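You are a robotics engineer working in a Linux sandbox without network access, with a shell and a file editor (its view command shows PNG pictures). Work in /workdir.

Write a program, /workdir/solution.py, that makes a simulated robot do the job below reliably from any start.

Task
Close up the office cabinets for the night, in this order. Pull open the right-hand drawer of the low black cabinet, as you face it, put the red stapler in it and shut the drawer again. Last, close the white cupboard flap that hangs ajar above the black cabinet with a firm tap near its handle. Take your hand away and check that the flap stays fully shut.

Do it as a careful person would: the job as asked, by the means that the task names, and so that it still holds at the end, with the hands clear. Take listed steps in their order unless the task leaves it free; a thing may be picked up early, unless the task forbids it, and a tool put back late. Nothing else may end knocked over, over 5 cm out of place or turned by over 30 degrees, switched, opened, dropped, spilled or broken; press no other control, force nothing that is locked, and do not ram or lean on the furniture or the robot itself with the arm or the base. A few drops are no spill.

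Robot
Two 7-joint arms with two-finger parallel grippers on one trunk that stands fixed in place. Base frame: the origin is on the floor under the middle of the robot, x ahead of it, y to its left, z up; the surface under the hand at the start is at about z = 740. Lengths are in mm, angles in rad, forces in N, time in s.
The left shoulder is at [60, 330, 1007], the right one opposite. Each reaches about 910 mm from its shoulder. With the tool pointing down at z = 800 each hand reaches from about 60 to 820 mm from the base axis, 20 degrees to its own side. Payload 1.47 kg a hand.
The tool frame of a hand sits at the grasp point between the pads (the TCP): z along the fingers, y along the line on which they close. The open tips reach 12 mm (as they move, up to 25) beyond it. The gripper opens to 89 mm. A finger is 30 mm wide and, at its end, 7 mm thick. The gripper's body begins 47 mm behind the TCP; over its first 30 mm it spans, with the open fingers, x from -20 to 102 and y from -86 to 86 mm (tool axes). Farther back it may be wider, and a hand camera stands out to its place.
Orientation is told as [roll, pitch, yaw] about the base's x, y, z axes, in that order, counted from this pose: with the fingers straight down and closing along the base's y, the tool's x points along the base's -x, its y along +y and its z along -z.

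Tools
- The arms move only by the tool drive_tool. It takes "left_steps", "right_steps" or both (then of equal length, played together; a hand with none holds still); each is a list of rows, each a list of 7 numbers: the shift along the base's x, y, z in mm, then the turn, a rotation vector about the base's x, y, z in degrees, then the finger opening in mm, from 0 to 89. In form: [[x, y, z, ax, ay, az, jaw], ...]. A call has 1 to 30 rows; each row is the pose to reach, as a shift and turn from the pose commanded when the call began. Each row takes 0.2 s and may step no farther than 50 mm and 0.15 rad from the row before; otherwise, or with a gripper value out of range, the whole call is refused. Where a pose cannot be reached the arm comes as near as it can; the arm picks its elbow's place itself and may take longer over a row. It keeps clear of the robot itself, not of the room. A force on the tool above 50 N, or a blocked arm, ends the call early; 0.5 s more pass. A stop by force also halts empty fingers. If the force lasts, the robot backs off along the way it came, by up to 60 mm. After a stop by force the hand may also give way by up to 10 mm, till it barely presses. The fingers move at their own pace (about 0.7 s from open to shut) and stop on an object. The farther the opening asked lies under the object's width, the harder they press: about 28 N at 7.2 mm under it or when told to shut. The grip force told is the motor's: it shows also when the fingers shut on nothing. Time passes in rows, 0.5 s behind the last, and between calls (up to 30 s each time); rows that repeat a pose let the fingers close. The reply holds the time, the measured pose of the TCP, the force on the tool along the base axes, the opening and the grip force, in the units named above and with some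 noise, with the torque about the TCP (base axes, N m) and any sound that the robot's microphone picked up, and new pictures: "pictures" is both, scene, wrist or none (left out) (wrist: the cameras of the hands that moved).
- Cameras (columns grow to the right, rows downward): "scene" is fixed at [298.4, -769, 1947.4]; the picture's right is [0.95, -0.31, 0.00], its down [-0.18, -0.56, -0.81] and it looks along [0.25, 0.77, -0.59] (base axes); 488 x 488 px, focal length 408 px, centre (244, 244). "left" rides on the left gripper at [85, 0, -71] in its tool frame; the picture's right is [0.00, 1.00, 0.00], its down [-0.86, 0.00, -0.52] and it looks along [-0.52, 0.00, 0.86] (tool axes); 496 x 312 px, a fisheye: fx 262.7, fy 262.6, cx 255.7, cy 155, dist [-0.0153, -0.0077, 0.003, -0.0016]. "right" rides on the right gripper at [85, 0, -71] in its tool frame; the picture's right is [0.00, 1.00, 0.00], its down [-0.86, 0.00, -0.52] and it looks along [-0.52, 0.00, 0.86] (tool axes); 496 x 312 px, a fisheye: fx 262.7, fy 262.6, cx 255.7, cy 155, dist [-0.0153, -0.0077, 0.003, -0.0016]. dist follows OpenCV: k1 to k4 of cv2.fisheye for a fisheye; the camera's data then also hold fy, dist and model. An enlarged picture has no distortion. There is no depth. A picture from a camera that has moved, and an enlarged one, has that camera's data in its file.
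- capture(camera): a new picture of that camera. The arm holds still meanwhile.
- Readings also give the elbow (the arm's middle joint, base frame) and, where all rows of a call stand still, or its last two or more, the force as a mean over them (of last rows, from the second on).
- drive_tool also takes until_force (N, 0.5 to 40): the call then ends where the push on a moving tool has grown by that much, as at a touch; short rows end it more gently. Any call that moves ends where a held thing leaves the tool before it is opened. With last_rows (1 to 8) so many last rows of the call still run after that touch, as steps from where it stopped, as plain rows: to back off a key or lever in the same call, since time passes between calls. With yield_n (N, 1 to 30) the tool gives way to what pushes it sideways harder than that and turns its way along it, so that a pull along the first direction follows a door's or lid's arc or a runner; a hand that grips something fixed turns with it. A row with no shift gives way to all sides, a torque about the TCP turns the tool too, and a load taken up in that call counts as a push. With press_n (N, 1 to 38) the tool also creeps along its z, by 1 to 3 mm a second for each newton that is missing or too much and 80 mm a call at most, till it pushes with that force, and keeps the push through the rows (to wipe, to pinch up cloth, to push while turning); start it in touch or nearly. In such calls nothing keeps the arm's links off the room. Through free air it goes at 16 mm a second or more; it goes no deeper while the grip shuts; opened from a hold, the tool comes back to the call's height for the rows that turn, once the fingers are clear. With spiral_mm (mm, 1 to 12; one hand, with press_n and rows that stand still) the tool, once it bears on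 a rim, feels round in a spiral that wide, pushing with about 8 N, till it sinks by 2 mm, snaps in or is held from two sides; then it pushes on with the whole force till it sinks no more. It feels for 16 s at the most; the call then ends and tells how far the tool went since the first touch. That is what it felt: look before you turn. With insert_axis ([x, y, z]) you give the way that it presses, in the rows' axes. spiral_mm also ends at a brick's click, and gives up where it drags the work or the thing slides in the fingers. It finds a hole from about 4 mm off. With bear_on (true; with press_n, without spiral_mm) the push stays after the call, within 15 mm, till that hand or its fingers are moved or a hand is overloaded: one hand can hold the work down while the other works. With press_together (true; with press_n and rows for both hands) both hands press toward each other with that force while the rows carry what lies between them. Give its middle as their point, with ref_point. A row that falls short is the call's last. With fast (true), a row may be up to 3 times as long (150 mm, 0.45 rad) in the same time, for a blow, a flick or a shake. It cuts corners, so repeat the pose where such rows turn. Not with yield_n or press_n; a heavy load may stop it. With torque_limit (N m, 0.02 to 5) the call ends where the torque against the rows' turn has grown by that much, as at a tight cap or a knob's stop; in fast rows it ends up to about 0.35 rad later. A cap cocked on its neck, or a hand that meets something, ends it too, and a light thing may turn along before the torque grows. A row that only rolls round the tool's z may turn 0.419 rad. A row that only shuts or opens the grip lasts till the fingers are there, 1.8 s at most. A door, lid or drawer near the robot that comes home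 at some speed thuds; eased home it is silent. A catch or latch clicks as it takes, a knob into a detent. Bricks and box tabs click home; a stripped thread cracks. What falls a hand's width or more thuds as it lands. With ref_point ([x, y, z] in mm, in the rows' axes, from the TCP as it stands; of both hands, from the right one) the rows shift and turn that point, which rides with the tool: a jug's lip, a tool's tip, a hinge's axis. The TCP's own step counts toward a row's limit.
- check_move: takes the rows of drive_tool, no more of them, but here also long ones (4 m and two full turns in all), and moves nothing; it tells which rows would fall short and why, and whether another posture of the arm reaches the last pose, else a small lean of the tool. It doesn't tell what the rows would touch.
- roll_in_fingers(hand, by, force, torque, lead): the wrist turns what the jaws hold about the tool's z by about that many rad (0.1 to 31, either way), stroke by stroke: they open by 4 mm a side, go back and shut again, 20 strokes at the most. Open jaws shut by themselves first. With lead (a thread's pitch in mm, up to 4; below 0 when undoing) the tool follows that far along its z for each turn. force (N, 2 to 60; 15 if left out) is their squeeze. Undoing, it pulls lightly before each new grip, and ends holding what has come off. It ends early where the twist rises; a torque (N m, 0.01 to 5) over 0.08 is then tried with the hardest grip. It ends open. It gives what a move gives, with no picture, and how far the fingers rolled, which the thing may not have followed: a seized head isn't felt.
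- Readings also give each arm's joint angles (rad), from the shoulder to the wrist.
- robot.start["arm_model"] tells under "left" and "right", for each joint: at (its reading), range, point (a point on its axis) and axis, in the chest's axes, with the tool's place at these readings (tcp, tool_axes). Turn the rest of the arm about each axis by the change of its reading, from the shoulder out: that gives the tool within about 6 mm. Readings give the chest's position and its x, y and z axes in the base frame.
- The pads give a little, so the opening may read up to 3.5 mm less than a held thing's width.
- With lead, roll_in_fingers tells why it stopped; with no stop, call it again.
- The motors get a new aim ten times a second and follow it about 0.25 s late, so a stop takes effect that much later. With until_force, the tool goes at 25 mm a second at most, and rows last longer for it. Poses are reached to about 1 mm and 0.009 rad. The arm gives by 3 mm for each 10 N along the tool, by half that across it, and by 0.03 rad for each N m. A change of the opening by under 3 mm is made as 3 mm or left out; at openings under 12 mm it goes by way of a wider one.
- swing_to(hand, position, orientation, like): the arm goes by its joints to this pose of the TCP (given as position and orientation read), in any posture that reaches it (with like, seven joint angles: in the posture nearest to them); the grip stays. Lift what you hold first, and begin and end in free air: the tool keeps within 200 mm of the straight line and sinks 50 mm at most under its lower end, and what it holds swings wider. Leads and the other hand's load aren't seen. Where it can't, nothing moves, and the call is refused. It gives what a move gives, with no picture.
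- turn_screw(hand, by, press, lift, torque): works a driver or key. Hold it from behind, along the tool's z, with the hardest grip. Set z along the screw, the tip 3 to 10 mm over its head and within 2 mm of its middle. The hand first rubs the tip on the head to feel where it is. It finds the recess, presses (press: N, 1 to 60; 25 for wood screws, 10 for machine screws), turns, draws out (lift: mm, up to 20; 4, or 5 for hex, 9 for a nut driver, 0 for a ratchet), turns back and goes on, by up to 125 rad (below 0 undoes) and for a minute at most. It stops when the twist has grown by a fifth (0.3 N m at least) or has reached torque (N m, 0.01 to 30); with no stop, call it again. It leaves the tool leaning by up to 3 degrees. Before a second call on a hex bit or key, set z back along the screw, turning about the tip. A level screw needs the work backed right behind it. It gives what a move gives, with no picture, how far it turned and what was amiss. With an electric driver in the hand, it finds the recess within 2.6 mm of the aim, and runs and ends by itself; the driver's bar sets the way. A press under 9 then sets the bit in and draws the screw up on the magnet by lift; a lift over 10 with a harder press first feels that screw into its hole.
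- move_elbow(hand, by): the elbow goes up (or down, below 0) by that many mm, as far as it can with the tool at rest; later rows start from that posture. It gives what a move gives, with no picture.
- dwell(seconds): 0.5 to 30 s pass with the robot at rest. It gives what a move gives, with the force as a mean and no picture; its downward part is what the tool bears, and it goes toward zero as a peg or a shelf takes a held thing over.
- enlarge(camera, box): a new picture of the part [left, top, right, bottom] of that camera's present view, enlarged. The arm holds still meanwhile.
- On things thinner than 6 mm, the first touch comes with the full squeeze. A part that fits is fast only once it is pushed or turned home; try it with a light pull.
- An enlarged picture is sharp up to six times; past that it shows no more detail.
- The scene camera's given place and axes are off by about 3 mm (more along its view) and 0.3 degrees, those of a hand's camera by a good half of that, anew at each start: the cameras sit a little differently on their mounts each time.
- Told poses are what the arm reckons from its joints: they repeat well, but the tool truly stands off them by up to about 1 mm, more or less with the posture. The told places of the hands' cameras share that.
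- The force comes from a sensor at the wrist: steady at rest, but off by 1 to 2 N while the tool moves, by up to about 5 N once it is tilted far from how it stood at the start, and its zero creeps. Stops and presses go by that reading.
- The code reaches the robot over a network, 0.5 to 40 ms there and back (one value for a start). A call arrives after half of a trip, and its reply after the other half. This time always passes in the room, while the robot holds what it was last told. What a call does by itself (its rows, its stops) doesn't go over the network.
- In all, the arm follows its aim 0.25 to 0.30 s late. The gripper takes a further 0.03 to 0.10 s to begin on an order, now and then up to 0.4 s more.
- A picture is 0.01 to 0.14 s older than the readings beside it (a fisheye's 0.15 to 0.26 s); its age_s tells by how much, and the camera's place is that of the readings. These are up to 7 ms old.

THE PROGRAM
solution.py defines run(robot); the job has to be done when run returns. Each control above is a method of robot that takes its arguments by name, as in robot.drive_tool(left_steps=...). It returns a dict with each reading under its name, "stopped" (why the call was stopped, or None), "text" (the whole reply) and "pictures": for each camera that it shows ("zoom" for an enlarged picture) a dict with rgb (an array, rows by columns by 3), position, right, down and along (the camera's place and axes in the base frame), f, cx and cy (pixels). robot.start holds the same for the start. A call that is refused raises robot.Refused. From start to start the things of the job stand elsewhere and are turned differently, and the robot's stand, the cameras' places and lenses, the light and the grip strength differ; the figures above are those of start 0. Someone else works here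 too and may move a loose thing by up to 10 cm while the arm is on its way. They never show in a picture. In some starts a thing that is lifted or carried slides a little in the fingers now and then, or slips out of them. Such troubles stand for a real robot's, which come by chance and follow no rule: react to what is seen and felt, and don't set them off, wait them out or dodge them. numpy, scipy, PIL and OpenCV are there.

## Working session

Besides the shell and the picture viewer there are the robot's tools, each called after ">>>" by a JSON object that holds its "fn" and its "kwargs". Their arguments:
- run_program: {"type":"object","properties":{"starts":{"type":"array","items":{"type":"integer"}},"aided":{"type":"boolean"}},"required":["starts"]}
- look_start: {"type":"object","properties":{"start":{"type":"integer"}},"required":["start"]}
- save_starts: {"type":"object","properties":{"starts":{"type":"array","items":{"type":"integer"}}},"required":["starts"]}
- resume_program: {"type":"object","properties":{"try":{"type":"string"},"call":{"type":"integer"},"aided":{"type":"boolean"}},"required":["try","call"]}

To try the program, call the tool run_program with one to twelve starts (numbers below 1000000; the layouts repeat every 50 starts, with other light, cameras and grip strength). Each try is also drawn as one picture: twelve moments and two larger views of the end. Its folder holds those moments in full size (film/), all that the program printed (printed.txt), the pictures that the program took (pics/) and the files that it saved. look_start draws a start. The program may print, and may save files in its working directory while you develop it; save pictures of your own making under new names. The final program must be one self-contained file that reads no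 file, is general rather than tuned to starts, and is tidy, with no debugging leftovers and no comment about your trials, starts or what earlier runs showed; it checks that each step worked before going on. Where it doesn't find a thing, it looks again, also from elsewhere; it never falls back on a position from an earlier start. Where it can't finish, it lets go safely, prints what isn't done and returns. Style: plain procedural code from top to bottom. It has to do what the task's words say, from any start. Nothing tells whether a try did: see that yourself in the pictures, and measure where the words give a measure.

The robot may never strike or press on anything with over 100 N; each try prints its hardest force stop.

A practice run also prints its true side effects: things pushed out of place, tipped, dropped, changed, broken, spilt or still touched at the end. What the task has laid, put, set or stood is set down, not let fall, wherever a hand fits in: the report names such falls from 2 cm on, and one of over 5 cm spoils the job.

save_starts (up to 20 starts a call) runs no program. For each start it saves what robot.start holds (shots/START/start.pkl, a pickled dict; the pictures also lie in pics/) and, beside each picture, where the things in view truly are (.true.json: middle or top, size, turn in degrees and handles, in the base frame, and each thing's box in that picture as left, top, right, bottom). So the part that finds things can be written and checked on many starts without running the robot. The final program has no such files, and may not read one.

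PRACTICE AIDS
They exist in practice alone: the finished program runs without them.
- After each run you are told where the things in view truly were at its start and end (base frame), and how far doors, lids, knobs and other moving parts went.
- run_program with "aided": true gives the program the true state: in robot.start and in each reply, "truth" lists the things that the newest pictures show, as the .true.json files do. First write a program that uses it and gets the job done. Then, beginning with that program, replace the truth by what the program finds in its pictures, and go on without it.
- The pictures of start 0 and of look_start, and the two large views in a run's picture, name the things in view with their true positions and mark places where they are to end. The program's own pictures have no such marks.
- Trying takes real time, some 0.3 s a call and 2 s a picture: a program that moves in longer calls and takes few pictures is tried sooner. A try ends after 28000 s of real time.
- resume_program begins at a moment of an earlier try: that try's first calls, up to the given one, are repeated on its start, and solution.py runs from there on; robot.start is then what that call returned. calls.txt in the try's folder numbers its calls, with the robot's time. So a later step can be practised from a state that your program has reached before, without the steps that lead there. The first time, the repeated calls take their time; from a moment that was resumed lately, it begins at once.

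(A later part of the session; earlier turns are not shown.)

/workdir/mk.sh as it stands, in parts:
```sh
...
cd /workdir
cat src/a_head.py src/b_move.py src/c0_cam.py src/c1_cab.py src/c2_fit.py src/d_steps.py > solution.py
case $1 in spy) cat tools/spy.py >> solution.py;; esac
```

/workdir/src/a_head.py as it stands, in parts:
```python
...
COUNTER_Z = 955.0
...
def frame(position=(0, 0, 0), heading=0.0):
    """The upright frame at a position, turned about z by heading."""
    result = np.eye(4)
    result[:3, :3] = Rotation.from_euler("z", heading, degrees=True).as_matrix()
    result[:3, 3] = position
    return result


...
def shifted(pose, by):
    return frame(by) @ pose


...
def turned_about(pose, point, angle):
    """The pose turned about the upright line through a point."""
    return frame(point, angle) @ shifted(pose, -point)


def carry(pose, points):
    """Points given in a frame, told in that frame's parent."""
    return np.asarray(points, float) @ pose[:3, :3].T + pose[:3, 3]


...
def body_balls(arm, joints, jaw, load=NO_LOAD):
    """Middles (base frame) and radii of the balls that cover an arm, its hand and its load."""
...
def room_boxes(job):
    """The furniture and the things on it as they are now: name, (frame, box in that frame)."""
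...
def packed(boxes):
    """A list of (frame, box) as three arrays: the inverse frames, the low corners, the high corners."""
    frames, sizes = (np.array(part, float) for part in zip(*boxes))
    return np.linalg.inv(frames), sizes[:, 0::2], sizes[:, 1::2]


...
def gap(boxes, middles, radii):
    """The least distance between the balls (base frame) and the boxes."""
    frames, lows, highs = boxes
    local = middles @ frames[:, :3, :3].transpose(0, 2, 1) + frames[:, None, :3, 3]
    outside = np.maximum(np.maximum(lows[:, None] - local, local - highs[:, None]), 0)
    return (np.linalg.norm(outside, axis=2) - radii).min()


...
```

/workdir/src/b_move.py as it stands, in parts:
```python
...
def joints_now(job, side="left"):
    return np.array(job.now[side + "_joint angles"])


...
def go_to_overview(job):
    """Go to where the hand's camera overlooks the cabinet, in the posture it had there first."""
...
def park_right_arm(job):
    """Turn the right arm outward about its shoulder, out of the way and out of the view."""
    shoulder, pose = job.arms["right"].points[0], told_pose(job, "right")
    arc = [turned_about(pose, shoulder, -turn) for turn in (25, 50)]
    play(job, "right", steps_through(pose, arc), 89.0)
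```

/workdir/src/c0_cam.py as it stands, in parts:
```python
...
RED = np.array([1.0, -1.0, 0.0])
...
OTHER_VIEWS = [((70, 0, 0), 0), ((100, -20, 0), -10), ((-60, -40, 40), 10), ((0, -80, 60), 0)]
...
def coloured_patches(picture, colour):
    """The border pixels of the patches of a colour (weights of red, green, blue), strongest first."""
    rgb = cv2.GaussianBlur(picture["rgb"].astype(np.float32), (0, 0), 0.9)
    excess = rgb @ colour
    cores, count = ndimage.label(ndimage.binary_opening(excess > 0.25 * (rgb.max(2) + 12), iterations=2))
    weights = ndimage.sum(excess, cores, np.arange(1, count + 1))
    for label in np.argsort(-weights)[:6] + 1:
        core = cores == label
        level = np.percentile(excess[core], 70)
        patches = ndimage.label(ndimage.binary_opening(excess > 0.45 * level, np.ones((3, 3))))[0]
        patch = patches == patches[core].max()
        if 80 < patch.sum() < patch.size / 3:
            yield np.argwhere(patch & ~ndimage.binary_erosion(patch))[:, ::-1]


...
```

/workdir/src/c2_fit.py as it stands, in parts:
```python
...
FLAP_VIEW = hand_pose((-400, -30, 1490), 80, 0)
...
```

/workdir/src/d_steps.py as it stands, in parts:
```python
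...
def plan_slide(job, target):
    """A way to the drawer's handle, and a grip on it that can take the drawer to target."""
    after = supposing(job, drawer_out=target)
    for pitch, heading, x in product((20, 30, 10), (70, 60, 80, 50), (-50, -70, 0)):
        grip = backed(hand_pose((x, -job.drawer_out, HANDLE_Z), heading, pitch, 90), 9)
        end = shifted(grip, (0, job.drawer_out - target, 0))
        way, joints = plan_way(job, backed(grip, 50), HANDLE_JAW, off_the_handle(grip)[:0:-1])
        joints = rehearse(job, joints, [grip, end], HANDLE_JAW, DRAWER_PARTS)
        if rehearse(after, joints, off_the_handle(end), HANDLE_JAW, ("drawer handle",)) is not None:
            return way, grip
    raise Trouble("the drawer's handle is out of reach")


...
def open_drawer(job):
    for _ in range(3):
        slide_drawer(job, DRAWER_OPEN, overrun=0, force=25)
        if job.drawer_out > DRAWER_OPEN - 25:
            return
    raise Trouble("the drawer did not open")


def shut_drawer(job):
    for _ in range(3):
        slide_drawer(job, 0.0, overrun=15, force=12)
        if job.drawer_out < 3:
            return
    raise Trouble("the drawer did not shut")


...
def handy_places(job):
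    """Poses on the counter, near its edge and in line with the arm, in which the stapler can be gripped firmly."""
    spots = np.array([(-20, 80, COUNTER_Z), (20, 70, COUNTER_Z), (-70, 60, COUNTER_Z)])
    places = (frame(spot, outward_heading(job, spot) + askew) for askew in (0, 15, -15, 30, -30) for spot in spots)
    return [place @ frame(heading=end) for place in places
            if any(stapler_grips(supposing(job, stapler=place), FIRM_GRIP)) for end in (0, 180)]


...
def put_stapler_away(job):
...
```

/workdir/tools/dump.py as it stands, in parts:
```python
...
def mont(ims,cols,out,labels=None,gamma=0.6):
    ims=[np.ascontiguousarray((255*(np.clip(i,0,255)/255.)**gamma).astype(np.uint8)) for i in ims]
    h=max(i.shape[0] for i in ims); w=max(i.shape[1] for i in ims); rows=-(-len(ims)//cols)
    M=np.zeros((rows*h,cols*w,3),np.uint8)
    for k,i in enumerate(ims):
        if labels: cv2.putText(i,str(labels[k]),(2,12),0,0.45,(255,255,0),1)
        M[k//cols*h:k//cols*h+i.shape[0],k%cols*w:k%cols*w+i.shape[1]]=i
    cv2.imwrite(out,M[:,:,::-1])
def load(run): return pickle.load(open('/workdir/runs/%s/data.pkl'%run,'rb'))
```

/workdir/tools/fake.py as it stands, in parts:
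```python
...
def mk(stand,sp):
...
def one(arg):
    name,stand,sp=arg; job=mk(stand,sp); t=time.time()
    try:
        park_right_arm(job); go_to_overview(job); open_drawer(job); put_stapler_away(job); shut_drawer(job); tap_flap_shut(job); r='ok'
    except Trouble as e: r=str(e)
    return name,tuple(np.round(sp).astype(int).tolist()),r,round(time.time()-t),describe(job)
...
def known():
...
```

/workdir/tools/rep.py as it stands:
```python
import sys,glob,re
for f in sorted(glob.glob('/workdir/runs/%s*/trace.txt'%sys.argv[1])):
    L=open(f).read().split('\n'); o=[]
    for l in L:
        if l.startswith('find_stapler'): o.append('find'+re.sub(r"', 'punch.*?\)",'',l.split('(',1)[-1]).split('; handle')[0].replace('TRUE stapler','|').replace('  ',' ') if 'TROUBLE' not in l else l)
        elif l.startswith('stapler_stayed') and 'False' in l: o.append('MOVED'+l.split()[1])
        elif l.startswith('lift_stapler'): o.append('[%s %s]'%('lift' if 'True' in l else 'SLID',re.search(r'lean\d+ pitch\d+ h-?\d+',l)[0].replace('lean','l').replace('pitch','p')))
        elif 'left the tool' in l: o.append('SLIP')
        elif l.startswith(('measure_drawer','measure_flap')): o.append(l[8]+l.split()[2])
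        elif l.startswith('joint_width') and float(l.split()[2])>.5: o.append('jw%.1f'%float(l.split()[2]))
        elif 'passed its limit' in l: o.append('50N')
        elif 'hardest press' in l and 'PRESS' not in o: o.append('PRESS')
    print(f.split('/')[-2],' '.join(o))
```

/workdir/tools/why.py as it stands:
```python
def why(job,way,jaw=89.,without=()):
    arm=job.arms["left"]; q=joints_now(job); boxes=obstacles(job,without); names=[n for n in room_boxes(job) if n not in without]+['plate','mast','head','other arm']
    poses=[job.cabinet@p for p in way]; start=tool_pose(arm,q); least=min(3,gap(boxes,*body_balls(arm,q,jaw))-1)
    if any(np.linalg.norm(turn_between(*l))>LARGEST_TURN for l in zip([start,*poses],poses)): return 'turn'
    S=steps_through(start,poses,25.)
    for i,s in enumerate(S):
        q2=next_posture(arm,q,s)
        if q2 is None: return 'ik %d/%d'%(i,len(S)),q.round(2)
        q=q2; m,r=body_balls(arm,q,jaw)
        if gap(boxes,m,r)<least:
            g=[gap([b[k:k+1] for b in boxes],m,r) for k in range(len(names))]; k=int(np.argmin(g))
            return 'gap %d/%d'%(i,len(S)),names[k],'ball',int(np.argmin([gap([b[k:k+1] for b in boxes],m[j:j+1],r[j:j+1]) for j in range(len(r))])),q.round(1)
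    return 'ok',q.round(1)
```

>>> {"fn": "run_program", "kwargs": {"starts": [64,57,62,63,52,60,53,75], "aided": true}}

```text
start 64: the program ran to its end; ended at 176 s after 108 calls; force stops 1, the hardest at 50 N; side effects: none; picture: runs/024_start64/film.png
truly, at the start (base frame, mm): right base drawer middle [864.0, 174.0, 841.0], slid to 0.0 (shut 0.0, open 374.0); stapler middle [822.0, 82.0, 971.0], turned -69.0 degrees; right cupboard flap middle [687.0, 285.0, 1580.0], turned to 20.0 degrees (shut 0.0, open 85.0); price list middle [544.0, 375.0, 959.0], turned 39.0 degrees; colour meter middle [442.0, -397.0, 855.0], turned -105.0 degrees; service log middle [283.0, 636.0, 961.0], turned 45.0 degrees; hole punch lever middle [710.0, 252.0, 1013.0], turned to -0.0 degrees (shut 0.0, open 16.0)
truly, at the end (base frame, mm): right base drawer middle [864.0, 174.0, 841.0], slid to 0.0 (shut 0.0, open 374.0); right cupboard flap middle [737.0, 336.0, 1571.0], turned to 0.0 degrees (shut 0.0, open 85.0); mains cable spool middle [417.0, -785.0, 925.0], turned -135.0 degrees
truly, parts that move: right base drawer slides from 0 (shut) to 374 (open) mm: 0 at the start, 0 to 298.5 on the way, 0 at the end; right cupboard flap turns from 0 (shut) to 85 (open) degrees: 20 at the start, 0 to 20 on the way, 0 at the end; hole punch lever turns from 0 (shut) to 16 (open) degrees: -0 at the start, -0 to -0 on the way, -0 at the end; stapler arm turns from 0 (shut) to 9 (open) degrees: -0 at the start, -0 to 0.3 on the way, -0 at the end; middle base drawer slides from 0 (shut) to 374 (open) mm: 0 at the start, 0 to 0 on the way, 0 at the end; right base door turns from 0 (shut) to 100 (open) degrees: 0 at the start, 0 to 0 on the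 way, 0 at the end
Done: the stapler is in the shut drawer, and the flap stays shut.

start 57: the program ran to its end; ended at 175 s after 108 calls; force stops 0; side effects: none; picture: runs/024_start57/film.png
truly, at the start (base frame, mm): right base drawer middle [899.0, 138.0, 841.0], slid to 0.0 (shut 0.0, open 374.0); stapler middle [851.0, 21.0, 971.0], turned 68.0 degrees; right cupboard flap middle [722.0, 250.0, 1580.0], turned to 20.0 degrees (shut 0.0, open 85.0); price list middle [580.0, 339.0, 959.0], turned 39.0 degrees; service log middle [318.0, 601.0, 961.0], turned 45.0 degrees; colour meter middle [477.0, -432.0, 855.0], turned -105.0 degrees
truly, at the end (base frame, mm): right base drawer middle [899.0, 138.0, 841.0], slid to 0.0 (shut 0.0, open 374.0); right cupboard flap middle [773.0, 300.0, 1571.0], turned to 0.0 degrees (shut 0.0, open 85.0)
truly, parts that move: right base drawer slides from 0 (shut) to 374 (open) mm: 0 at the start, 0 to 295.2 on the way, 0 at the end; right cupboard flap turns from 0 (shut) to 85 (open) degrees: 20 at the start, 0 to 20 on the way, 0 at the end; stapler arm turns from 0 (shut) to 9 (open) degrees: -0 at the start, -0 to 1.6 on the way, -0 at the end; hole punch lever turns from 0 (shut) to 16 (open) degrees: -0 at the start, -0 to -0 on the way, -0 at the end; middle base drawer slides from 0 (shut) to 374 (open) mm: 0 at the start, 0 to 0 on the way, 0 at the end; right base door turns from 0 (shut) to 100 (open) degrees: 0 at the start, 0 to 0 on the way, 0 at the end
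Done: the stapler is in the shut drawer, and the flap stays shut.

start 62: the program ran to its end; ended at 165 s after 96 calls; force stops 0; side effects: none; picture: runs/024_start62/film.png
truly, at the start (base frame, mm): right base drawer middle [864.0, 174.0, 841.0], slid to 0.0 (shut 0.0, open 374.0); stapler middle [841.0, 66.0, 971.0], turned 66.0 degrees; right cupboard flap middle [687.0, 285.0, 1580.0], turned to 20.0 degrees (shut 0.0, open 85.0); price list middle [544.0, 375.0, 959.0], turned 39.0 degrees; colour meter middle [442.0, -397.0, 855.0], turned -105.0 degrees; service log middle [283.0, 636.0, 961.0], turned 45.0 degrees; hole punch lever middle [710.0, 252.0, 1013.0], turned to -0.0 degrees (shut 0.0, open 16.0)
truly, at the end (base frame, mm): right base drawer middle [864.0, 174.0, 841.0], slid to 0.0 (shut 0.0, open 374.0); right cupboard flap middle [737.0, 336.0, 1571.0], turned to 0.0 degrees (shut 0.0, open 85.0); mains cable spool middle [417.0, -785.0, 925.0], turned -135.0 degrees
truly, parts that move: right base drawer slides from 0 (shut) to 374 (open) mm: 0 at the start, 0 to 298.5 on the way, 0 at the end; right cupboard flap turns from 0 (shut) to 85 (open) degrees: 20 at the start, 0 to 20 on the way, 0 at the end; hole punch lever turns from 0 (shut) to 16 (open) degrees: -0 at the start, -0 to -0 on the way, -0 at the end; stapler arm turns from 0 (shut) to 9 (open) degrees: -0 at the start, -0 to -0 on the way, -0 at the end; middle base drawer slides from 0 (shut) to 374 (open) mm: 0 at the start, 0 to 0 on the way, 0 at the end; right base door turns from 0 (shut) to 100 (open) degrees: 0 at the start, 0 to 0 on the way, 0 at the end
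Done: the stapler is in the shut drawer, and the flap stays shut.

start 63: the program ran to its end; ended at 167 s after 107 calls; force stops 0; side effects: none; picture: runs/024_start63/film.png
truly, at the start (base frame, mm): right base drawer middle [438.0, 734.0, 841.0], slid to 0.0 (shut 0.0, open 374.0); stapler middle [438.0, 740.0, 971.0], turned -2.0 degrees; right cupboard flap middle [234.0, 688.0, 1580.0], turned to 20.0 degrees (shut 0.0, open 85.0); hole punch lever middle [274.0, 680.0, 1013.0], turned to -0.0 degrees (shut 0.0, open 16.0)
truly, at the end (base frame, mm): right base drawer middle [438.0, 734.0, 841.0], slid to 0.0 (shut 0.0, open 374.0); right cupboard flap middle [234.0, 759.0, 1571.0], turned to 0.0 degrees (shut 0.0, open 85.0)
truly, parts that move: right base drawer slides from 0 (shut) to 374 (open) mm: 0 at the start, 0 to 298.2 on the way, 0 at the end; right cupboard flap turns from 0 (shut) to 85 (open) degrees: 20 at the start, 0 to 20 on the way, 0 at the end; hole punch lever turns from 0 (shut) to 16 (open) degrees: -0 at the start, -0 to -0 on the way, -0 at the end; stapler arm turns from 0 (shut) to 9 (open) degrees: -0 at the start, -0 to 0.7 on the way, -0 at the end; middle base drawer slides from 0 (shut) to 374 (open) mm: 0 at the start, 0 to 0 on the way, 0 at the end; right base door turns from 0 (shut) to 100 (open) degrees: 0 at the start, 0 to 0 on the way, 0 at the end
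Done: the stapler is in the shut drawer, and the flap stays shut.

start 52: the program ran to its end; ended at 140 s after 85 calls; force stops 0; side effects: none; picture: runs/024_start52/film.png
truly, at the start (base frame, mm): right base drawer middle [864.0, 174.0, 841.0], slid to 0.0 (shut 0.0, open 374.0); stapler middle [850.0, 146.0, 971.0], turned -47.0 degrees; right cupboard flap middle [687.0, 285.0, 1580.0], turned to 20.0 degrees (shut 0.0, open 85.0); price list middle [544.0, 375.0, 959.0], turned 39.0 degrees; colour meter middle [442.0, -397.0, 855.0], turned -105.0 degrees; service log middle [283.0, 636.0, 961.0], turned 45.0 degrees; hole punch lever middle [710.0, 252.0, 1013.0], turned to -0.0 degrees (shut 0.0, open 16.0)
truly, at the end (base frame, mm): right base drawer middle [864.0, 174.0, 841.0], slid to 0.0 (shut 0.0, open 374.0); right cupboard flap middle [737.0, 336.0, 1571.0], turned to 0.0 degrees (shut 0.0, open 85.0); mains cable spool middle [417.0, -785.0, 925.0], turned -135.0 degrees
truly, parts that move: right base drawer slides from 0 (shut) to 374 (open) mm: 0 at the start, 0 to 296.1 on the way, 0 at the end; right cupboard flap turns from 0 (shut) to 85 (open) degrees: 20 at the start, 0 to 20 on the way, 0 at the end; hole punch lever turns from 0 (shut) to 16 (open) degrees: -0 at the start, -0 to -0 on the way, -0 at the end; stapler arm turns from 0 (shut) to 9 (open) degrees: -0 at the start, -0 to 0.1 on the way, -0 at the end; middle base drawer slides from 0 (shut) to 374 (open) mm: 0 at the start, 0 to 0 on the way, 0 at the end; right base door turns from 0 (shut) to 100 (open) degrees: 0 at the start, 0 to 0 on the way, 0 at the end
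Done: the stapler is in the shut drawer, and the flap stays shut.

start 60: the program ran to its end; ended at 152 s after 91 calls; force stops 0; side effects: none; picture: runs/024_start60/film.png
truly, at the start (base frame, mm): right base drawer middle [864.0, 174.0, 841.0], slid to 0.0 (shut 0.0, open 374.0); stapler middle [841.0, 83.0, 971.0], turned 91.0 degrees; right cupboard flap middle [687.0, 285.0, 1580.0], turned to 20.0 degrees (shut 0.0, open 85.0); price list middle [544.0, 375.0, 959.0], turned 39.0 degrees; colour meter middle [442.0, -397.0, 855.0], turned -105.0 degrees; service log middle [283.0, 636.0, 961.0], turned 45.0 degrees; hole punch lever middle [710.0, 252.0, 1013.0], turned to -0.0 degrees (shut 0.0, open 16.0)
truly, at the end (base frame, mm): right base drawer middle [864.0, 174.0, 841.0], slid to 0.0 (shut 0.0, open 374.0); right cupboard flap middle [737.0, 336.0, 1571.0], turned to -0.0 degrees (shut 0.0, open 85.0); mains cable spool middle [417.0, -785.0, 925.0], turned -135.0 degrees
truly, parts that move: right base drawer slides from 0 (shut) to 374 (open) mm: 0 at the start, 0 to 296.6 on the way, 0 at the end; right cupboard flap turns from 0 (shut) to 85 (open) degrees: 20 at the start, -0 to 20 on the way, -0 at the end; hole punch lever turns from 0 (shut) to 16 (open) degrees: -0 at the start, -0 to -0 on the way, -0 at the end; stapler arm turns from 0 (shut) to 9 (open) degrees: -0 at the start, -0 to 0.7 on the way, -0 at the end; middle base drawer slides from 0 (shut) to 374 (open) mm: 0 at the start, 0 to 0 on the way, 0 at the end; right base door turns from 0 (shut) to 100 (open) degrees: 0 at the start, 0 to 0 on the way, 0 at the end
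Done: the stapler is in the shut drawer, and the flap stays shut.

start 53: the program ran to its end; ended at 146 s after 85 calls; force stops 0; side effects: none; picture: runs/024_start53/film.png
truly, at the start (base frame, mm): right base drawer middle [899.0, 138.0, 841.0], slid to 0.0 (shut 0.0, open 374.0); stapler middle [882.0, 43.0, 971.0], turned 168.0 degrees; right cupboard flap middle [722.0, 250.0, 1580.0], turned to 20.0 degrees (shut 0.0, open 85.0); price list middle [580.0, 339.0, 959.0], turned 39.0 degrees; service log middle [318.0, 601.0, 961.0], turned 45.0 degrees; colour meter middle [477.0, -432.0, 855.0], turned -105.0 degrees
truly, at the end (base frame, mm): right base drawer middle [899.0, 138.0, 841.0], slid to 0.0 (shut 0.0, open 374.0); right cupboard flap middle [773.0, 300.0, 1571.0], turned to 0.0 degrees (shut 0.0, open 85.0)
truly, parts that move: right base drawer slides from 0 (shut) to 374 (open) mm: 0 at the start, 0 to 295.7 on the way, 0 at the end; right cupboard flap turns from 0 (shut) to 85 (open) degrees: 20 at the start, 0 to 20 on the way, 0 at the end; hole punch lever turns from 0 (shut) to 16 (open) degrees: -0 at the start, -0 to -0 on the way, -0 at the end; stapler arm turns from 0 (shut) to 9 (open) degrees: -0 at the start, -0 to 0.2 on the way, -0 at the end; middle base drawer slides from 0 (shut) to 374 (open) mm: 0 at the start, 0 to 0 on the way, 0 at the end; right base door turns from 0 (shut) to 100 (open) degrees: 0 at the start, 0 to 0 on the way, 0 at the end
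Done: the stapler is in the shut drawer, and the flap stays shut.

start 75: the program ran to its end; ended at 142 s after 85 calls; force stops 0; side effects: none; picture: runs/024_start75/film.png
truly, at the start (base frame, mm): right base drawer middle [899.0, 138.0, 841.0], slid to 0.0 (shut 0.0, open 374.0); stapler middle [902.0, 48.0, 971.0], turned -171.0 degrees; right cupboard flap middle [722.0, 250.0, 1580.0], turned to 20.0 degrees (shut 0.0, open 85.0); price list middle [580.0, 339.0, 959.0], turned 39.0 degrees; service log middle [318.0, 601.0, 961.0], turned 45.0 degrees; colour meter middle [477.0, -432.0, 855.0], turned -105.0 degrees
truly, at the end (base frame, mm): right base drawer middle [899.0, 138.0, 841.0], slid to -0.0 (shut 0.0, open 374.0); right cupboard flap middle [773.0, 300.0, 1571.0], turned to -0.0 degrees (shut 0.0, open 85.0)
truly, parts that move: right base drawer slides from 0 (shut) to 374 (open) mm: 0 at the start, 0 to 296.2 on the way, -0 at the end; right cupboard flap turns from 0 (shut) to 85 (open) degrees: 20 at the start, -0 to 20 on the way, -0 at the end; hole punch lever turns from 0 (shut) to 16 (open) degrees: -0 at the start, -0 to -0 on the way, -0 at the end; stapler arm turns from 0 (shut) to 9 (open) degrees: -0 at the start, -0 to 0.1 on the way, -0 at the end; middle base drawer slides from 0 (shut) to 374 (open) mm: 0 at the start, 0 to 0 on the way, 0 at the end; right base door turns from 0 (shut) to 100 (open) degrees: 0 at the start, 0 to 0 on the way, 0 at the end
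Done: the stapler is in the shut drawer, and the flap stays shut.
```

```bash
cd /workdir && python3 tools/rep.py 024; grep -h lift_stapler runs/024*/trace.txt | cut -c1-200
```

```text
024_start52 d295.8 find'[ 15. 175. 955.] h-2 r0 | [ 17. 174. 955.] h-3 r0 tilt 0 [lift l17 p54 h53] find'[-22. 81. 955.] h27 r0 | [-19. 80. 955.] h27 r0 tilt 0 [lift l1 p72 h30] find'[ -2. -102. 812.] h27 r0 | [  0. -105. 812.] h27 r0 tilt 0 d0.6 f19.25 jw2.7 f0.0
024_start53 d294.5 find'[ 53. 126. 955.] h-148 r0 | [ 58. 126. 955.] h-148 r0 tilt 0 [lift l4 p38 h52] find'[ 19. 71. 955.] h-157 r0 | [ 23. 70. 955.] h-158 r0 tilt 0 [lift l0 p54 h39] find'[ -0. -103. 812.] h-156 r0 | [  2. -105. 812.] h-158 r0 tilt 0 d0.0 f19.75 jw2.4 f0.0
024_start57 d295.4 find'[ 47. 90. 955.] h114 r0 | [ 48. 89. 955.] h113 r0 tilt 0 [SLID l42 p48 h56] find'[ 47. 87. 955.] h112 r0 | [ 48. 86. 955.] h111 r0 tilt 0 [lift l44 p43 h55] find'[-74. 64. 955.] h-169 r0 | [-73. 64. 955.] h-169 r0 tilt 0 [lift l2 p72 h40] SLIP find'[ -38. -105. 812.] h-169 r0 | [ -37. -106. 812.] h-170 r0 tilt 0 d0.4 f20.25 jw2.6 f0.0
024_start60 d296.9 find'[ 49. 128. 955.] h-28 r0 | [ 48. 124. 955.] h136 r0 tilt 0 MOVED#3 [lift l26 p43 h52] find'[-20. 83. 955.] h-155 r0 | [-21. 82. 955.] h-155 r0 tilt 0 [lift l0 p72 h30] find'[ -2. -105. 812.] h-154 r0 | [ -3. -107. 812.] h-154 r0 tilt 0 d0.0 f19.0 jw2.7 f0.0
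024_start62 d299.0 find'[ 60. 111. 955.] h110 r0 | [ 62. 114. 955.] h111 r0 tilt 0 MOVED#5 [lift l34 p54 h55] find'[ 20. 66. 955.] h54 r0 | [ 21. 69. 955.] h55 r0 tilt 0 [lift l0 p62 h32] find'[  0. -106. 812.] h54 r0 | [  0. -107. 812.] h55 r0 tilt 0 d1.5 f19.25 jw2.7 f0.0
024_start63 d297.3 find'[ -1. 210. 955.] h-1 r0 | [ -1. 215. 955.] h-2 r0 tilt 0 [lift l25 p62 h52] find'[ 19. 69. 955.] h34 r0 | [ 19. 72. 955.] h34 r0 tilt 0 [SLID l0 p85 h30] find'[ 20. 67. 955.] h34 r0 | [ 20. 70. 955.] h35 r0 tilt 0 [lift l0 p85 h29] find'[ -0. -108. 812.] h35 r0 | [ -1. -106. 812.] h35 r0 tilt 0 d0.3 f19.5 jw2.8 f0.0
024_start64 d298.0 find'[ 35. 110. 955.] h-24 r0 | [ 38. 111. 955.] h-24 r0 tilt 0 [SLID l11 p48 h51] find'[ 36. 113. 955.] h-23 r0 | [ 39. 113. 955.] h-23 r0 tilt 0 [lift l10 p48 h51] find'[ 17. 73. 955.] h25 r0 | [ 21. 73. 955.] h25 r0 tilt 0 [lift l0 p62 h32] find'[ -5. -103. 812.] h25 r0 | [  0. -105. 812.] h25 r0 tilt 0 d0.0 f20.0 50N jw2.2 f0.0
024_start75 d295.2 find'[ 65. 145. 955.] h-127 r0 | [ 65. 145. 955.] h-126 r0 tilt 0 [lift l24 p28 h58] find'[ 22. 70. 955.] h-142 r0 | [ 23. 69. 955.] h-142 r0 tilt 0 [lift l3 p54 h40] find'[  0. -105. 812.] h-142 r0 | [  0. -106. 812.] h-142 r0 tilt 0 d0.0 f20.0 jw2.5 f0.0
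lift_stapler #7 True (array([214,  72, 293, 311]), array([214,  72, 293, 311]), 36.4, 20.6, 'lean17 pitch54 h53') TRUE stapler [ 18. 175. 968.] h-3 r0 tilt 1; handle [   0. -298.  858.] out 296.1; fla
lift_stapler #13 True (array([200,  55, 305, 311]), array([200,  55, 305, 311]), 38.1, 21.3, 'lean1 pitch72 h30') TRUE stapler [-21.  82. 967.] h26 r0 tilt 0; handle [   0. -298.  858.] out 296.1; fla
lift_stapler #7 True (array([215,  97, 293, 311]), array([215,  97, 293, 311]), 36.0, 28.4, 'lean4 pitch38 h52') TRUE stapler [ 57. 126. 967.] h-148 r0 tilt 0; handle [  -1. -295.  858.] out 295.7; fl
lift_stapler #13 True (array([206,  68, 302, 311]), array([206,  67, 302, 311]), 35.2, 27.8, 'lean0 pitch54 h39') TRUE stapler [ 23.  72. 967.] h-158 r0 tilt 1; handle [  -1. -295.  858.] out 295.7; f
lift_stapler #7 False (array([208,  66, 299, 299]), array([221,  49, 293, 281]), 23.2, 27.9, 'lean42 pitch48 h56') TRUE stapler [ 53.  88. 955.] h111 r0 tilt 17; handle [   1. -295.  858.] out 295.1; 
lift_stapler #13 True (array([211,  63, 291, 311]), array([211,  64, 291, 311]), 38.1, 28.0, 'lean44 pitch43 h55') TRUE stapler [ 49.  86. 968.] h112 r0 tilt 1; handle [   1. -295.  858.] out 295.1; f
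lift_stapler #20 True (array([201,  62, 309, 311]), array([201,  62, 309, 311]), 35.3, 27.8, 'lean2 pitch72 h40') TRUE stapler [-73.  65. 967.] h-169 r0 tilt 0; handle [   1. -295.  858.] out 295.1; f
lift_stapler #9 True (array([215,  71, 297, 311]), array([215,  71, 297, 311]), 36.0, 27.5, 'lean26 pitch43 h52') TRUE stapler [ 47. 123. 964.] h136 r0 tilt 1; handle [  -3. -297.  858.] out 296.6; fl
lift_stapler #15 True (array([192,  61, 317, 311]), array([192,  61, 317, 311]), 38.0, 27.9, 'lean0 pitch72 h30') TRUE stapler [-21.  82. 967.] h-154 r0 tilt 0; handle [  -3. -297.  858.] out 296.6; f
lift_stapler #11 True (array([215,  58, 295, 311]), array([215,  58, 295, 311]), 37.6, 20.7, 'lean34 pitch54 h55') TRUE stapler [ 25. 163. 967.] h114 r0 tilt 1; handle [  -1. -297.  858.] out 298.5; f
lift_stapler #17 True (array([207,  63, 306, 311]), array([207,  63, 306, 311]), 37.9, 20.4, 'lean0 pitch62 h32') TRUE stapler [ 22.  68. 967.] h55 r0 tilt 0; handle [  -1. -297.  858.] out 298.5; fla
lift_stapler #7 True (array([223,  93, 301, 311]), array([223,  92, 301, 311]), 35.6, 28.1, 'lean25 pitch62 h52') TRUE stapler [  0. 214. 964.] h-2 r0 tilt 1; handle [  -1. -295.  858.] out 298.2; fla
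lift_stapler #13 False (array([0., 0., 0., 0.]), array([203,  61, 316, 311]), 36.3, 27.8, 'lean0 pitch85 h30') TRUE stapler [ 20.  70. 967.] h35 r0 tilt 0; handle [  -1. -295.  858.] out 298.2; flap 2
lift_stapler #19 True (array([203,  60, 318, 311]), array([203,  60, 318, 311]), 36.9, 27.9, 'lean0 pitch85 h29') TRUE stapler [ 21.  69. 966.] h35 r0 tilt 0; handle [  -1. -295.  858.] out 298.2; fla
lift_stapler #7 False (array([210,  83, 293, 311]), array([215,  92, 289, 311]), 36.7, 25.7, 'lean11 pitch48 h51') TRUE stapler [ 40. 114. 955.] h-23 r0 tilt 4; handle [   1. -299.  858.] out 298.5; f
lift_stapler #13 True (array([210,  83, 292, 311]), array([210,  83, 292, 311]), 36.4, 26.1, 'lean10 pitch48 h51') TRUE stapler [ 40. 113. 969.] h-23 r0 tilt 1; handle [   1. -299.  858.] out 298.5; f
lift_stapler #19 True (array([200,  59, 300, 311]), array([200,  59, 300, 311]), 37.3, 25.6, 'lean0 pitch62 h32') TRUE stapler [ 22.  75. 967.] h25 r0 tilt 0; handle [   1. -299.  858.] out 298.5; fla
lift_stapler #7 True (array([218, 102, 288, 311]), array([218, 102, 288, 311]), 36.0, 21.0, 'lean24 pitch28 h58') TRUE stapler [ 65. 145. 966.] h-126 r0 tilt 2; handle [   2. -296.  858.] out 296.2; f
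lift_stapler #13 True (array([205,  65, 303, 311]), array([205,  65, 302, 311]), 35.2, 20.7, 'lean3 pitch54 h40') TRUE stapler [ 23.  69. 966.] h-142 r0 tilt 2; handle [   2. -296.  858.] out 296.2; f
```

```bash
cd /workdir && grep -A8 "lift_stapler #20" runs/024_start57/trace.txt | cut -c1-330; grep -B3 -A3 "lift_stapler #7" runs/024_start57/trace.txt | cut -c1-200; cat > tmp/t.py <<'E'
import os; os.environ['SRC']='a_head b_move c0_cam c1_cab c2_fit d_steps'
exec(open('/workdir/tools/see.py').read())
D=load('024_start63'); E=load('024_start57')
for i in (11,12,13):
    pic=D[i]['pic']; rgb = cv2.GaussianBlur(pic["rgb"].astype(np.float32), (0, 0), 0.9); ex=rgb@RED
    cores, count = ndimage.label(ndimage.binary_opening(ex > 0.25 * (rgb.max(2) + 12), iterations=2)); print(i,count,np.bincount(cores.ravel())[1:],rgb[200,255],rgb[100,255])
    for label in range(1,count+1):
        core=cores==label; level=np.percentile(ex[core],70); patches = ndimage.label(ndimage.binary_opening(ex > 0.45 * level, np.ones((3, 3))))[0]
        print('  ',level,patches[core].max(),np.bincount(patches[core]))
mont([D[i]['pic']['rgb'] for i in (11,12,13)]+[E[i]['pic']['rgb'] for i in (7,20,21)],3,'/workdir/tmp/m.png',gamma=0.8)
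E
python3 tmp/t.py
```

```text
lift_stapler #20 True (array([201,  62, 309, 311]), array([201,  62, 309, 311]), 35.3, 27.8, 'lean2 pitch72 h40') TRUE stapler [-73.  65. 967.] h-169 r0 tilt 0; handle [   1. -295.  858.] out 295.1; flap 20.0
   play l t123 n12 [ -40. -105.  913.] miss 21 F [0.4 0.1 0.2] T [0.04 0.05 0.01] w 0.0 q [ 0.9  0.7 -0.4  1.4  0.3  0.8 -0.2]  stopped in row 12 (left hand): the held thing left the tool; the commanded pose is now the measured  ['heard: thud']
   play l t125 n3 [ -40. -105.  913.] miss 0 F [ 0.1 -0.2 -0.1] T [ 0.02 -0.01  0.01] w 80.1 q [ 0.9  0.7 -0.4  1.4  0.3  0.8 -0.2]   
   play l t127 n3 [ -63. -113. 1012.] miss 1 F [ 0.   0.  -0.2] T [ 0.    0.   -0.01] w 80.1 q [ 0.9  0.5 -0.4  1.4  0.2  1.  -0.1]   
   play l t129 n8 [ -90.  -99. 1190.] miss 1 F [-0.   0.6 -0.4] T [-0.04  0.   -0.05] w 88.8 q [ 1.5  0.1 -0.9  1.7 -0.9  0.6  1.2]   
   play l t131 n1 [ -90. -100. 1190.] miss 0 F [-0.1  0.3 -0.2] T [-0.02  0.01 -0.04] w 88.8 q [ 1.1  0.1 -0.4  1.7 -1.   0.7  1.3]   
stapler_seen #21 True [ -38. -105.  812.] h-169 r0 TRUE stapler [ -37. -106.  812.] h-170 r0 tilt 0; handle [   1. -295.  858.] out 295.2; flap 20.0
find_stapler #21  ('[ -38. -105.  812.] h-169 r0', 'punch', '[-172.  164.  955.] h20 r0') TRUE stapler [ -37. -106.  812.] h-170 r0 tilt 0; handle [   1. -295.  858.] out 295.2; flap 20.0
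   play l t135 n12 [ -77. -343.  879.] miss 1 F [0.1 0.3 0. ] T [-0.01  0.    0.  ] w 38.1 q [ 1.4  0.8 -0.2  1.5 -1.3  1.2  0.7]   
stapler_stayed #5 True [ 48.  86. 955.] h113 r0 TRUE stapler [ 48.  89. 955.] h113 r0 tilt 0; handle [   1. -295.  858.] out 295.1; flap 20.0
   play l t56 n3 [  42.   84. 1009.] miss 0 F [-0.5  0.1 -0.1] T [-0.02  0.   -0.02] w 38.1 q [ 0.3  1.   0.1  0.8 -0.1  0.6 -1.5]   
   play l t58 n1 [  41.   84. 1023.] miss 2 F [-1.4 -0.1  1.3] T [-0.01  0.09 -0.05] w 38.9 q [ 0.3  1.   0.1  0.8 -0.1  0.7 -1.5]   
lift_stapler #7 False (array([208,  66, 299, 299]), array([221,  49, 293, 281]), 23.2, 27.9, 'lean42 pitch48 h56') TRUE stapler [ 53.  88. 955.] h111 r0 tilt 17; handle [   1. -295.  858.] out 295.1; 
   play l t60 n20 [  42.   83. 1023.] miss 196 F [1.2 1.1 0.6] T [-0.16 -0.08 -0.04] w 22.7 q [ 0.3  1.   0.1  0.8 -0.1  0.7 -1.5] {'until_force': 4} stopped in row 2 (left hand): the force on the too
   play l t62 n3 [  42.   84. 1023.] miss 1 F [-0.   0.1  0. ] T [-0.01  0.04 -0.02] w 79.5 q [ 0.3  1.   0.1  0.8 -0.1  0.7 -1.5]   
   play l t63 n3 [  -7.   63. 1103.] miss 2 F [-0.3  0.3 -0.1] T [-0.05  0.02 -0.04] w 79.5 q [ 0.3  0.6  0.1  1.1 -0.1  0.7 -1.4]   
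11 1 [26355] [62.83 26.58 34.06] [64.59 27.29 35.04]
   36.54128761291504 1 [  649 25706]
12 1 [26435] [60.64 26.54 33.58] [61.31 26.68 34.75]
   34.65645217895508 2 [ 1175 25239    21]
13 1 [26419] [65.34 28.6  36.34] [66.76 29.38 38.06]
   37.48721542358398 1 [ 1039 25380]
```

View /workdir/tmp/m.png

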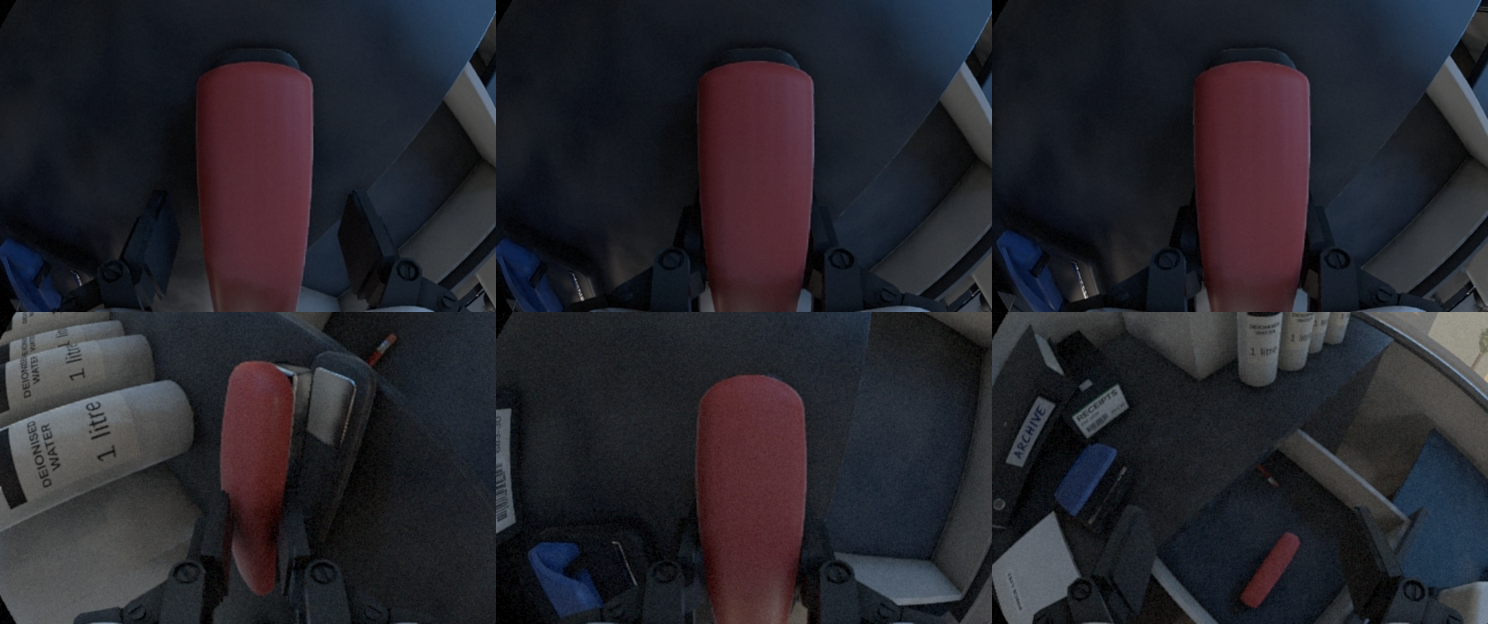

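```bash
cd /workdir && python3 - <<'E'
s=open('src/c0_cam.py').read()
s=s.replace("patch = patches == patches[core].max()","patch = patches == np.bincount(patches[core], patches[core] > 0).argmax()")
open('src/c0_cam.py','w').write(s)
s=open('src/d_steps.py').read()
s=s.replace("[(-20, 80, COUNTER_Z), (20, 70, COUNTER_Z), (-70, 60, COUNTER_Z)]","[(-15, 78, COUNTER_Z), (20, 75, COUNTER_Z), (-50, 70, COUNTER_Z)]")
open('src/d_steps.py','w').write(s)
E
cat > tmp/sweep.py <<'E'
import sys; sys.path.insert(0,'/workdir/tools')
from fake import *
L=[]
K=known(); i=0
for a in (-45,0,-90):
  for X in (-338,-388,-438,-488,-538,-588):
    for Y in (-428,-478,-528,-578):
        o=carry(frame(heading=a),(-X,-Y,0))
        L.append(((a,X,Y),((o[0],o[1]),a),K[(i*7)%30][2])); i+=1
def f(arg):
    r=one(arg); job=mk(arg[1],arg[2])
    B=packed([(job.cabinet@p,b) for p,b in room_boxes(job).values()])
    g=[round(gap(B,*body_balls(job.arms[s],joints_now(job,s),89))) for s in('left','right')]
    sh=carry(np.linalg.inv(job.cabinet),job.arms['left'].points[0])[:2].round()
    return r,g,sh
with Pool() as P:
    for r,g,sh in P.map(f,L,1): print(r[0],sh,r[1],r[2],len(r[4]),'startgap',g)
E
OMP_NUM_THREADS=1 timeout 570 python3 tmp/sweep.py
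```

```text
(-45, -338, -428) [-529. -152.] (82, 68, 178) no way to view 1 startgap [-55, -3]
(-45, -338, -478) [-529. -202.] (49, 88, 113) ok 1 startgap [-9, 19]
(-45, -338, -528) [-529. -252.] (35, 112, -24) ok 1 startgap [38, 54]
(-45, -338, -578) [-529. -302.] (-1, 116, -26) ok 1 startgap [85, 97]
(-45, -388, -428) [-579. -152.] (54, 173, 90) ok 1 startgap [-46, 35]
(-45, -388, -478) [-579. -202.] (1, 133, -11) ok 1 startgap [-7, 59]
(-45, -388, -528) [-579. -252.] (60, 114, 111) ok 2 startgap [39, 85]
(-45, -388, -578) [-579. -302.] (47, 132, -63) ok 2 startgap [85, 121]
(-45, -438, -428) [-629. -152.] (50, 106, -86) ok 2 startgap [-42, 76]
(-45, -438, -478) [-629. -202.] (55, 126, -147) ok 1 startgap [2, 101]
(-45, -438, -528) [-629. -252.] (48, 126, 136) ok 2 startgap [48, 125]
(-45, -438, -578) [-629. -302.] (13, 75, -15) ok 1 startgap [95, 155]
(-45, -488, -428) [-679. -152.] (41, 67, -150) ok 1 startgap [-4, 119]
(-45, -488, -478) [-679. -202.] (3, 106, 20) ok 1 startgap [26, 143]
(-45, -488, -528) [-679. -252.] (62, 86, -131) ok 1 startgap [63, 168]
(-45, -488, -578) [-679. -302.] (54, 158, -170) ok 2 startgap [106, 193]
(-45, -538, -428) [-729. -152.] (32, 139, 44) the drawer's handle is out of reach 0 startgap [8, 161]
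(-45, -538, -478) [-729. -202.] (44, 147, 12) ok 2 startgap [52, 186]
(-45, -538, -528) [-729. -252.] (7, 170, 59) ok 2 startgap [95, 211]
(-45, -538, -578) [-729. -302.] (0, 212, -2) the stapler is out of reach 0 startgap [130, 236]
(-45, -588, -428) [-779. -152.] (38, 103, -128) the drawer's handle is out of reach 0 startgap [47, 205]
(-45, -588, -478) [-779. -202.] (54, 112, -11) the drawer's handle is out of reach 0 startgap [72, 229]
(-45, -588, -528) [-779. -252.] (2, 64, 4) ok 2 startgap [109, 254]
(-45, -588, -578) [-779. -302.] (51, 120, 52) ok 2 startgap [152, 274]
(0, -338, -428) [-278.  -98.] (2, 183, 25) the drawer's handle is out of reach 1 startgap [-29, 272]
(0, -338, -478) [-278. -148.] (66, 144, -126) the drawer's handle is out of reach 0 startgap [6, 272]
(0, -338, -528) [-278. -198.] (10, 177, -2) the drawer's handle is out of reach 0 startgap [37, 272]
(0, -338, -578) [-278. -248.] (34, 181, 178) the drawer's handle is out of reach 0 startgap [77, 272]
(0, -388, -428) [-328.  -98.] (47, 69, -173) no way to view 1 startgap [-29, 288]
(0, -388, -478) [-328. -148.] (41, 133, 41) no way to view 1 startgap [6, 304]
(0, -388, -528) [-328. -198.] (82, 68, 178) the drawer's handle is out of reach 1 startgap [37, 304]
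(0, -388, -578) [-328. -248.] (49, 88, 113) the drawer's handle is out of reach 1 startgap [77, 304]
(0, -438, -428) [-378.  -98.] (35, 112, -24) no way to view 1 startgap [-29, 310]
(0, -438, -478) [-378. -148.] (-1, 116, -26) ok 1 startgap [6, 331]
(0, -438, -528) [-378. -198.] (54, 173, 90) ok 1 startgap [37, 340]
(0, -438, -578) [-378. -248.] (1, 133, -11) ok 1 startgap [77, 340]
(0, -488, -428) [-428.  -98.] (60, 114, 111) no way to view 1 startgap [-29, 338]
(0, -488, -478) [-428. -148.] (47, 132, -63) ok 1 startgap [6, 357]
(0, -488, -528) [-428. -198.] (50, 106, -86) ok 1 startgap [37, 379]
(0, -488, -578) [-428. -248.] (55, 126, -147) ok 1 startgap [77, 379]
(0, -538, -428) [-478.  -98.] (48, 126, 136) ok 2 startgap [-29, 369]
(0, -538, -478) [-478. -148.] (13, 75, -15) ok 1 startgap [6, 388]
(0, -538, -528) [-478. -198.] (41, 67, -150) ok 1 startgap [37, 411]
(0, -538, -578) [-478. -248.] (3, 106, 20) ok 1 startgap [77, 419]
(0, -588, -428) [-528.  -98.] (62, 86, -131) ok 1 startgap [-29, 403]
(0, -588, -478) [-528. -148.] (54, 158, -170) ok 1 startgap [6, 423]
(0, -588, -528) [-528. -198.] (32, 139, 44) ok 1 startgap [37, 444]
(0, -588, -578) [-528. -248.] (44, 147, 12) ok 1 startgap [77, 462]
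(-90, -338, -428) [-668. -368.] (7, 170, 59) the drawer's handle is out of reach 0 startgap [190, 63]
(-90, -338, -478) [-668. -418.] (0, 212, -2) the drawer's handle is out of reach 0 startgap [225, 41]
(-90, -338, -528) [-668. -468.] (38, 103, -128) the flap is out of reach 2 startgap [264, 2]
(-90, -338, -578) [-668. -518.] (54, 112, -11) the drawer's handle is out of reach 0 startgap [306, -24]
(-90, -388, -428) [-718. -368.] (2, 64, 4) there is no clear way for the arm 0 startgap [223, 72]
(-90, -388, -478) [-718. -418.] (51, 120, 52) there is no clear way for the arm 0 startgap [259, 58]
(-90, -388, -528) [-718. -468.] (2, 183, 25) there is no clear way for the arm 0 startgap [294, 24]
(-90, -388, -578) [-718. -518.] (66, 144, -126) the drawer's handle is out of reach 0 startgap [332, -12]
(-90, -438, -428) [-768. -368.] (10, 177, -2) there is no clear way for the arm 0 startgap [251, 86]
(-90, -438, -478) [-768. -418.] (34, 181, 178) there is no clear way for the arm 0 startgap [293, 65]
(-90, -438, -528) [-768. -468.] (47, 69, -173) there is no clear way for the arm 0 startgap [325, 47]
(-90, -438, -578) [-768. -518.] (41, 133, 41) the drawer's handle is out of reach 0 startgap [359, 22]
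(-90, -488, -428) [-818. -368.] (82, 68, 178) there is no clear way for the arm 0 startgap [251, 105]
(-90, -488, -478) [-818. -418.] (49, 88, 113) there is no clear way for the arm 0 startgap [296, 86]
(-90, -488, -528) [-818. -468.] (35, 112, -24) there is no clear way for the arm 0 startgap [325, 69]
(-90, -488, -578) [-818. -518.] (-1, 116, -26) there is no clear way for the arm 0 startgap [359, 56]
(-90, -538, -428) [-868. -368.] (54, 173, 90) there is no clear way for the arm 0 startgap [251, 114]
(-90, -538, -478) [-868. -418.] (1, 133, -11) there is no clear way for the arm 0 startgap [296, 119]
(-90, -538, -528) [-868. -468.] (60, 114, 111) there is no clear way for the arm 0 startgap [325, 104]
(-90, -538, -578) [-868. -518.] (47, 132, -63) there is no clear way for the arm 0 startgap [359, 94]
(-90, -588, -428) [-918. -368.] (50, 106, -86) there is no clear way for the arm 0 startgap [251, 114]
(-90, -588, -478) [-918. -418.] (55, 126, -147) there is no clear way for the arm 0 startgap [296, 159]
(-90, -588, -528) [-918. -468.] (48, 126, 136) there is no clear way for the arm 0 startgap [325, 145]
(-90, -588, -578) [-918. -518.] (13, 75, -15) there is no clear way for the arm 0 startgap [359, 137]
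```

```bash
cd /workdir && sed -i 's/product((20, 30, 10), (70, 60, 80, 50), (-50, -70, 0)):/product((20, 30, 10, 45), (70, 60, 80, 50, 90, 105), (-50, -70, 0, 50)):/' src/d_steps.py && sed -i 's/for a in (-45,0,-90):/for a in (-45,0):/; s/for Y in (-428,-478,-528,-578):/for Y in (-478,-528,-578):/' tmp/sweep.py && OMP_NUM_THREADS=1 timeout 570 python3 tmp/sweep.py | grep -v " ok "; cat > tmp/t.py <<'E'
import sys; sys.path.insert(0,'/workdir/tools')
from fake import *
exec(open('/workdir/tools/why.py').read())
o=carry(frame(heading=0),(388,478,0)); job=mk(((o[0],o[1]),0),(41,133,41))
park_right_arm(job); go_to_overview(job); open_drawer(job); put_stapler_away(job); shut_drawer(job)
print(joints_now(job))
for (shift,turn) in [((0,0,0),0),*OTHER_VIEWS]:
    v=shifted(turned_about(FLAP_VIEW,FLAP_VIEW[:3,3],turn),shift); print(shift,why(job,[v]))
E
python3 tmp/t.py
```

```text
(-45, -588, -478) [-779. -202.] (54, 158, -170) the drawer's handle is out of reach 0 startgap [72, 229]
(0, -338, -478) [-278. -148.] (7, 170, 59) there is no clear way for the arm 0 startgap [6, 272]
(0, -338, -528) [-278. -198.] (0, 212, -2) the drawer's handle is out of reach 2 startgap [37, 272]
(0, -338, -578) [-278. -248.] (38, 103, -128) the drawer's handle is out of reach 1 startgap [77, 272]
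(0, -388, -528) [-328. -198.] (2, 64, 4) no way to view 1 startgap [37, 304]
[-1.87  1.11  2.87  2.49 -1.32  1.94  1.58]
(0, 0, 0) ('ik 1/20', array([-1.88,  1.11,  2.94,  2.48, -1.29,  2.  ,  1.57]))
(70, 0, 0) ('ik 1/18', array([-1.88,  1.1 ,  2.94,  2.47, -1.3 ,  1.99,  1.57]))
(100, -20, 0) ('ik 1/17', array([-1.88,  1.1 ,  2.94,  2.47, -1.3 ,  1.99,  1.57]))
(-60, -40, 40) ('ik 1/23', array([-1.88,  1.1 ,  2.94,  2.47, -1.28,  2.  ,  1.58]))
(0, -80, 60) ('ik 1/21', array([-1.88,  1.09,  2.94,  2.46, -1.28,  1.99,  1.58]))
```

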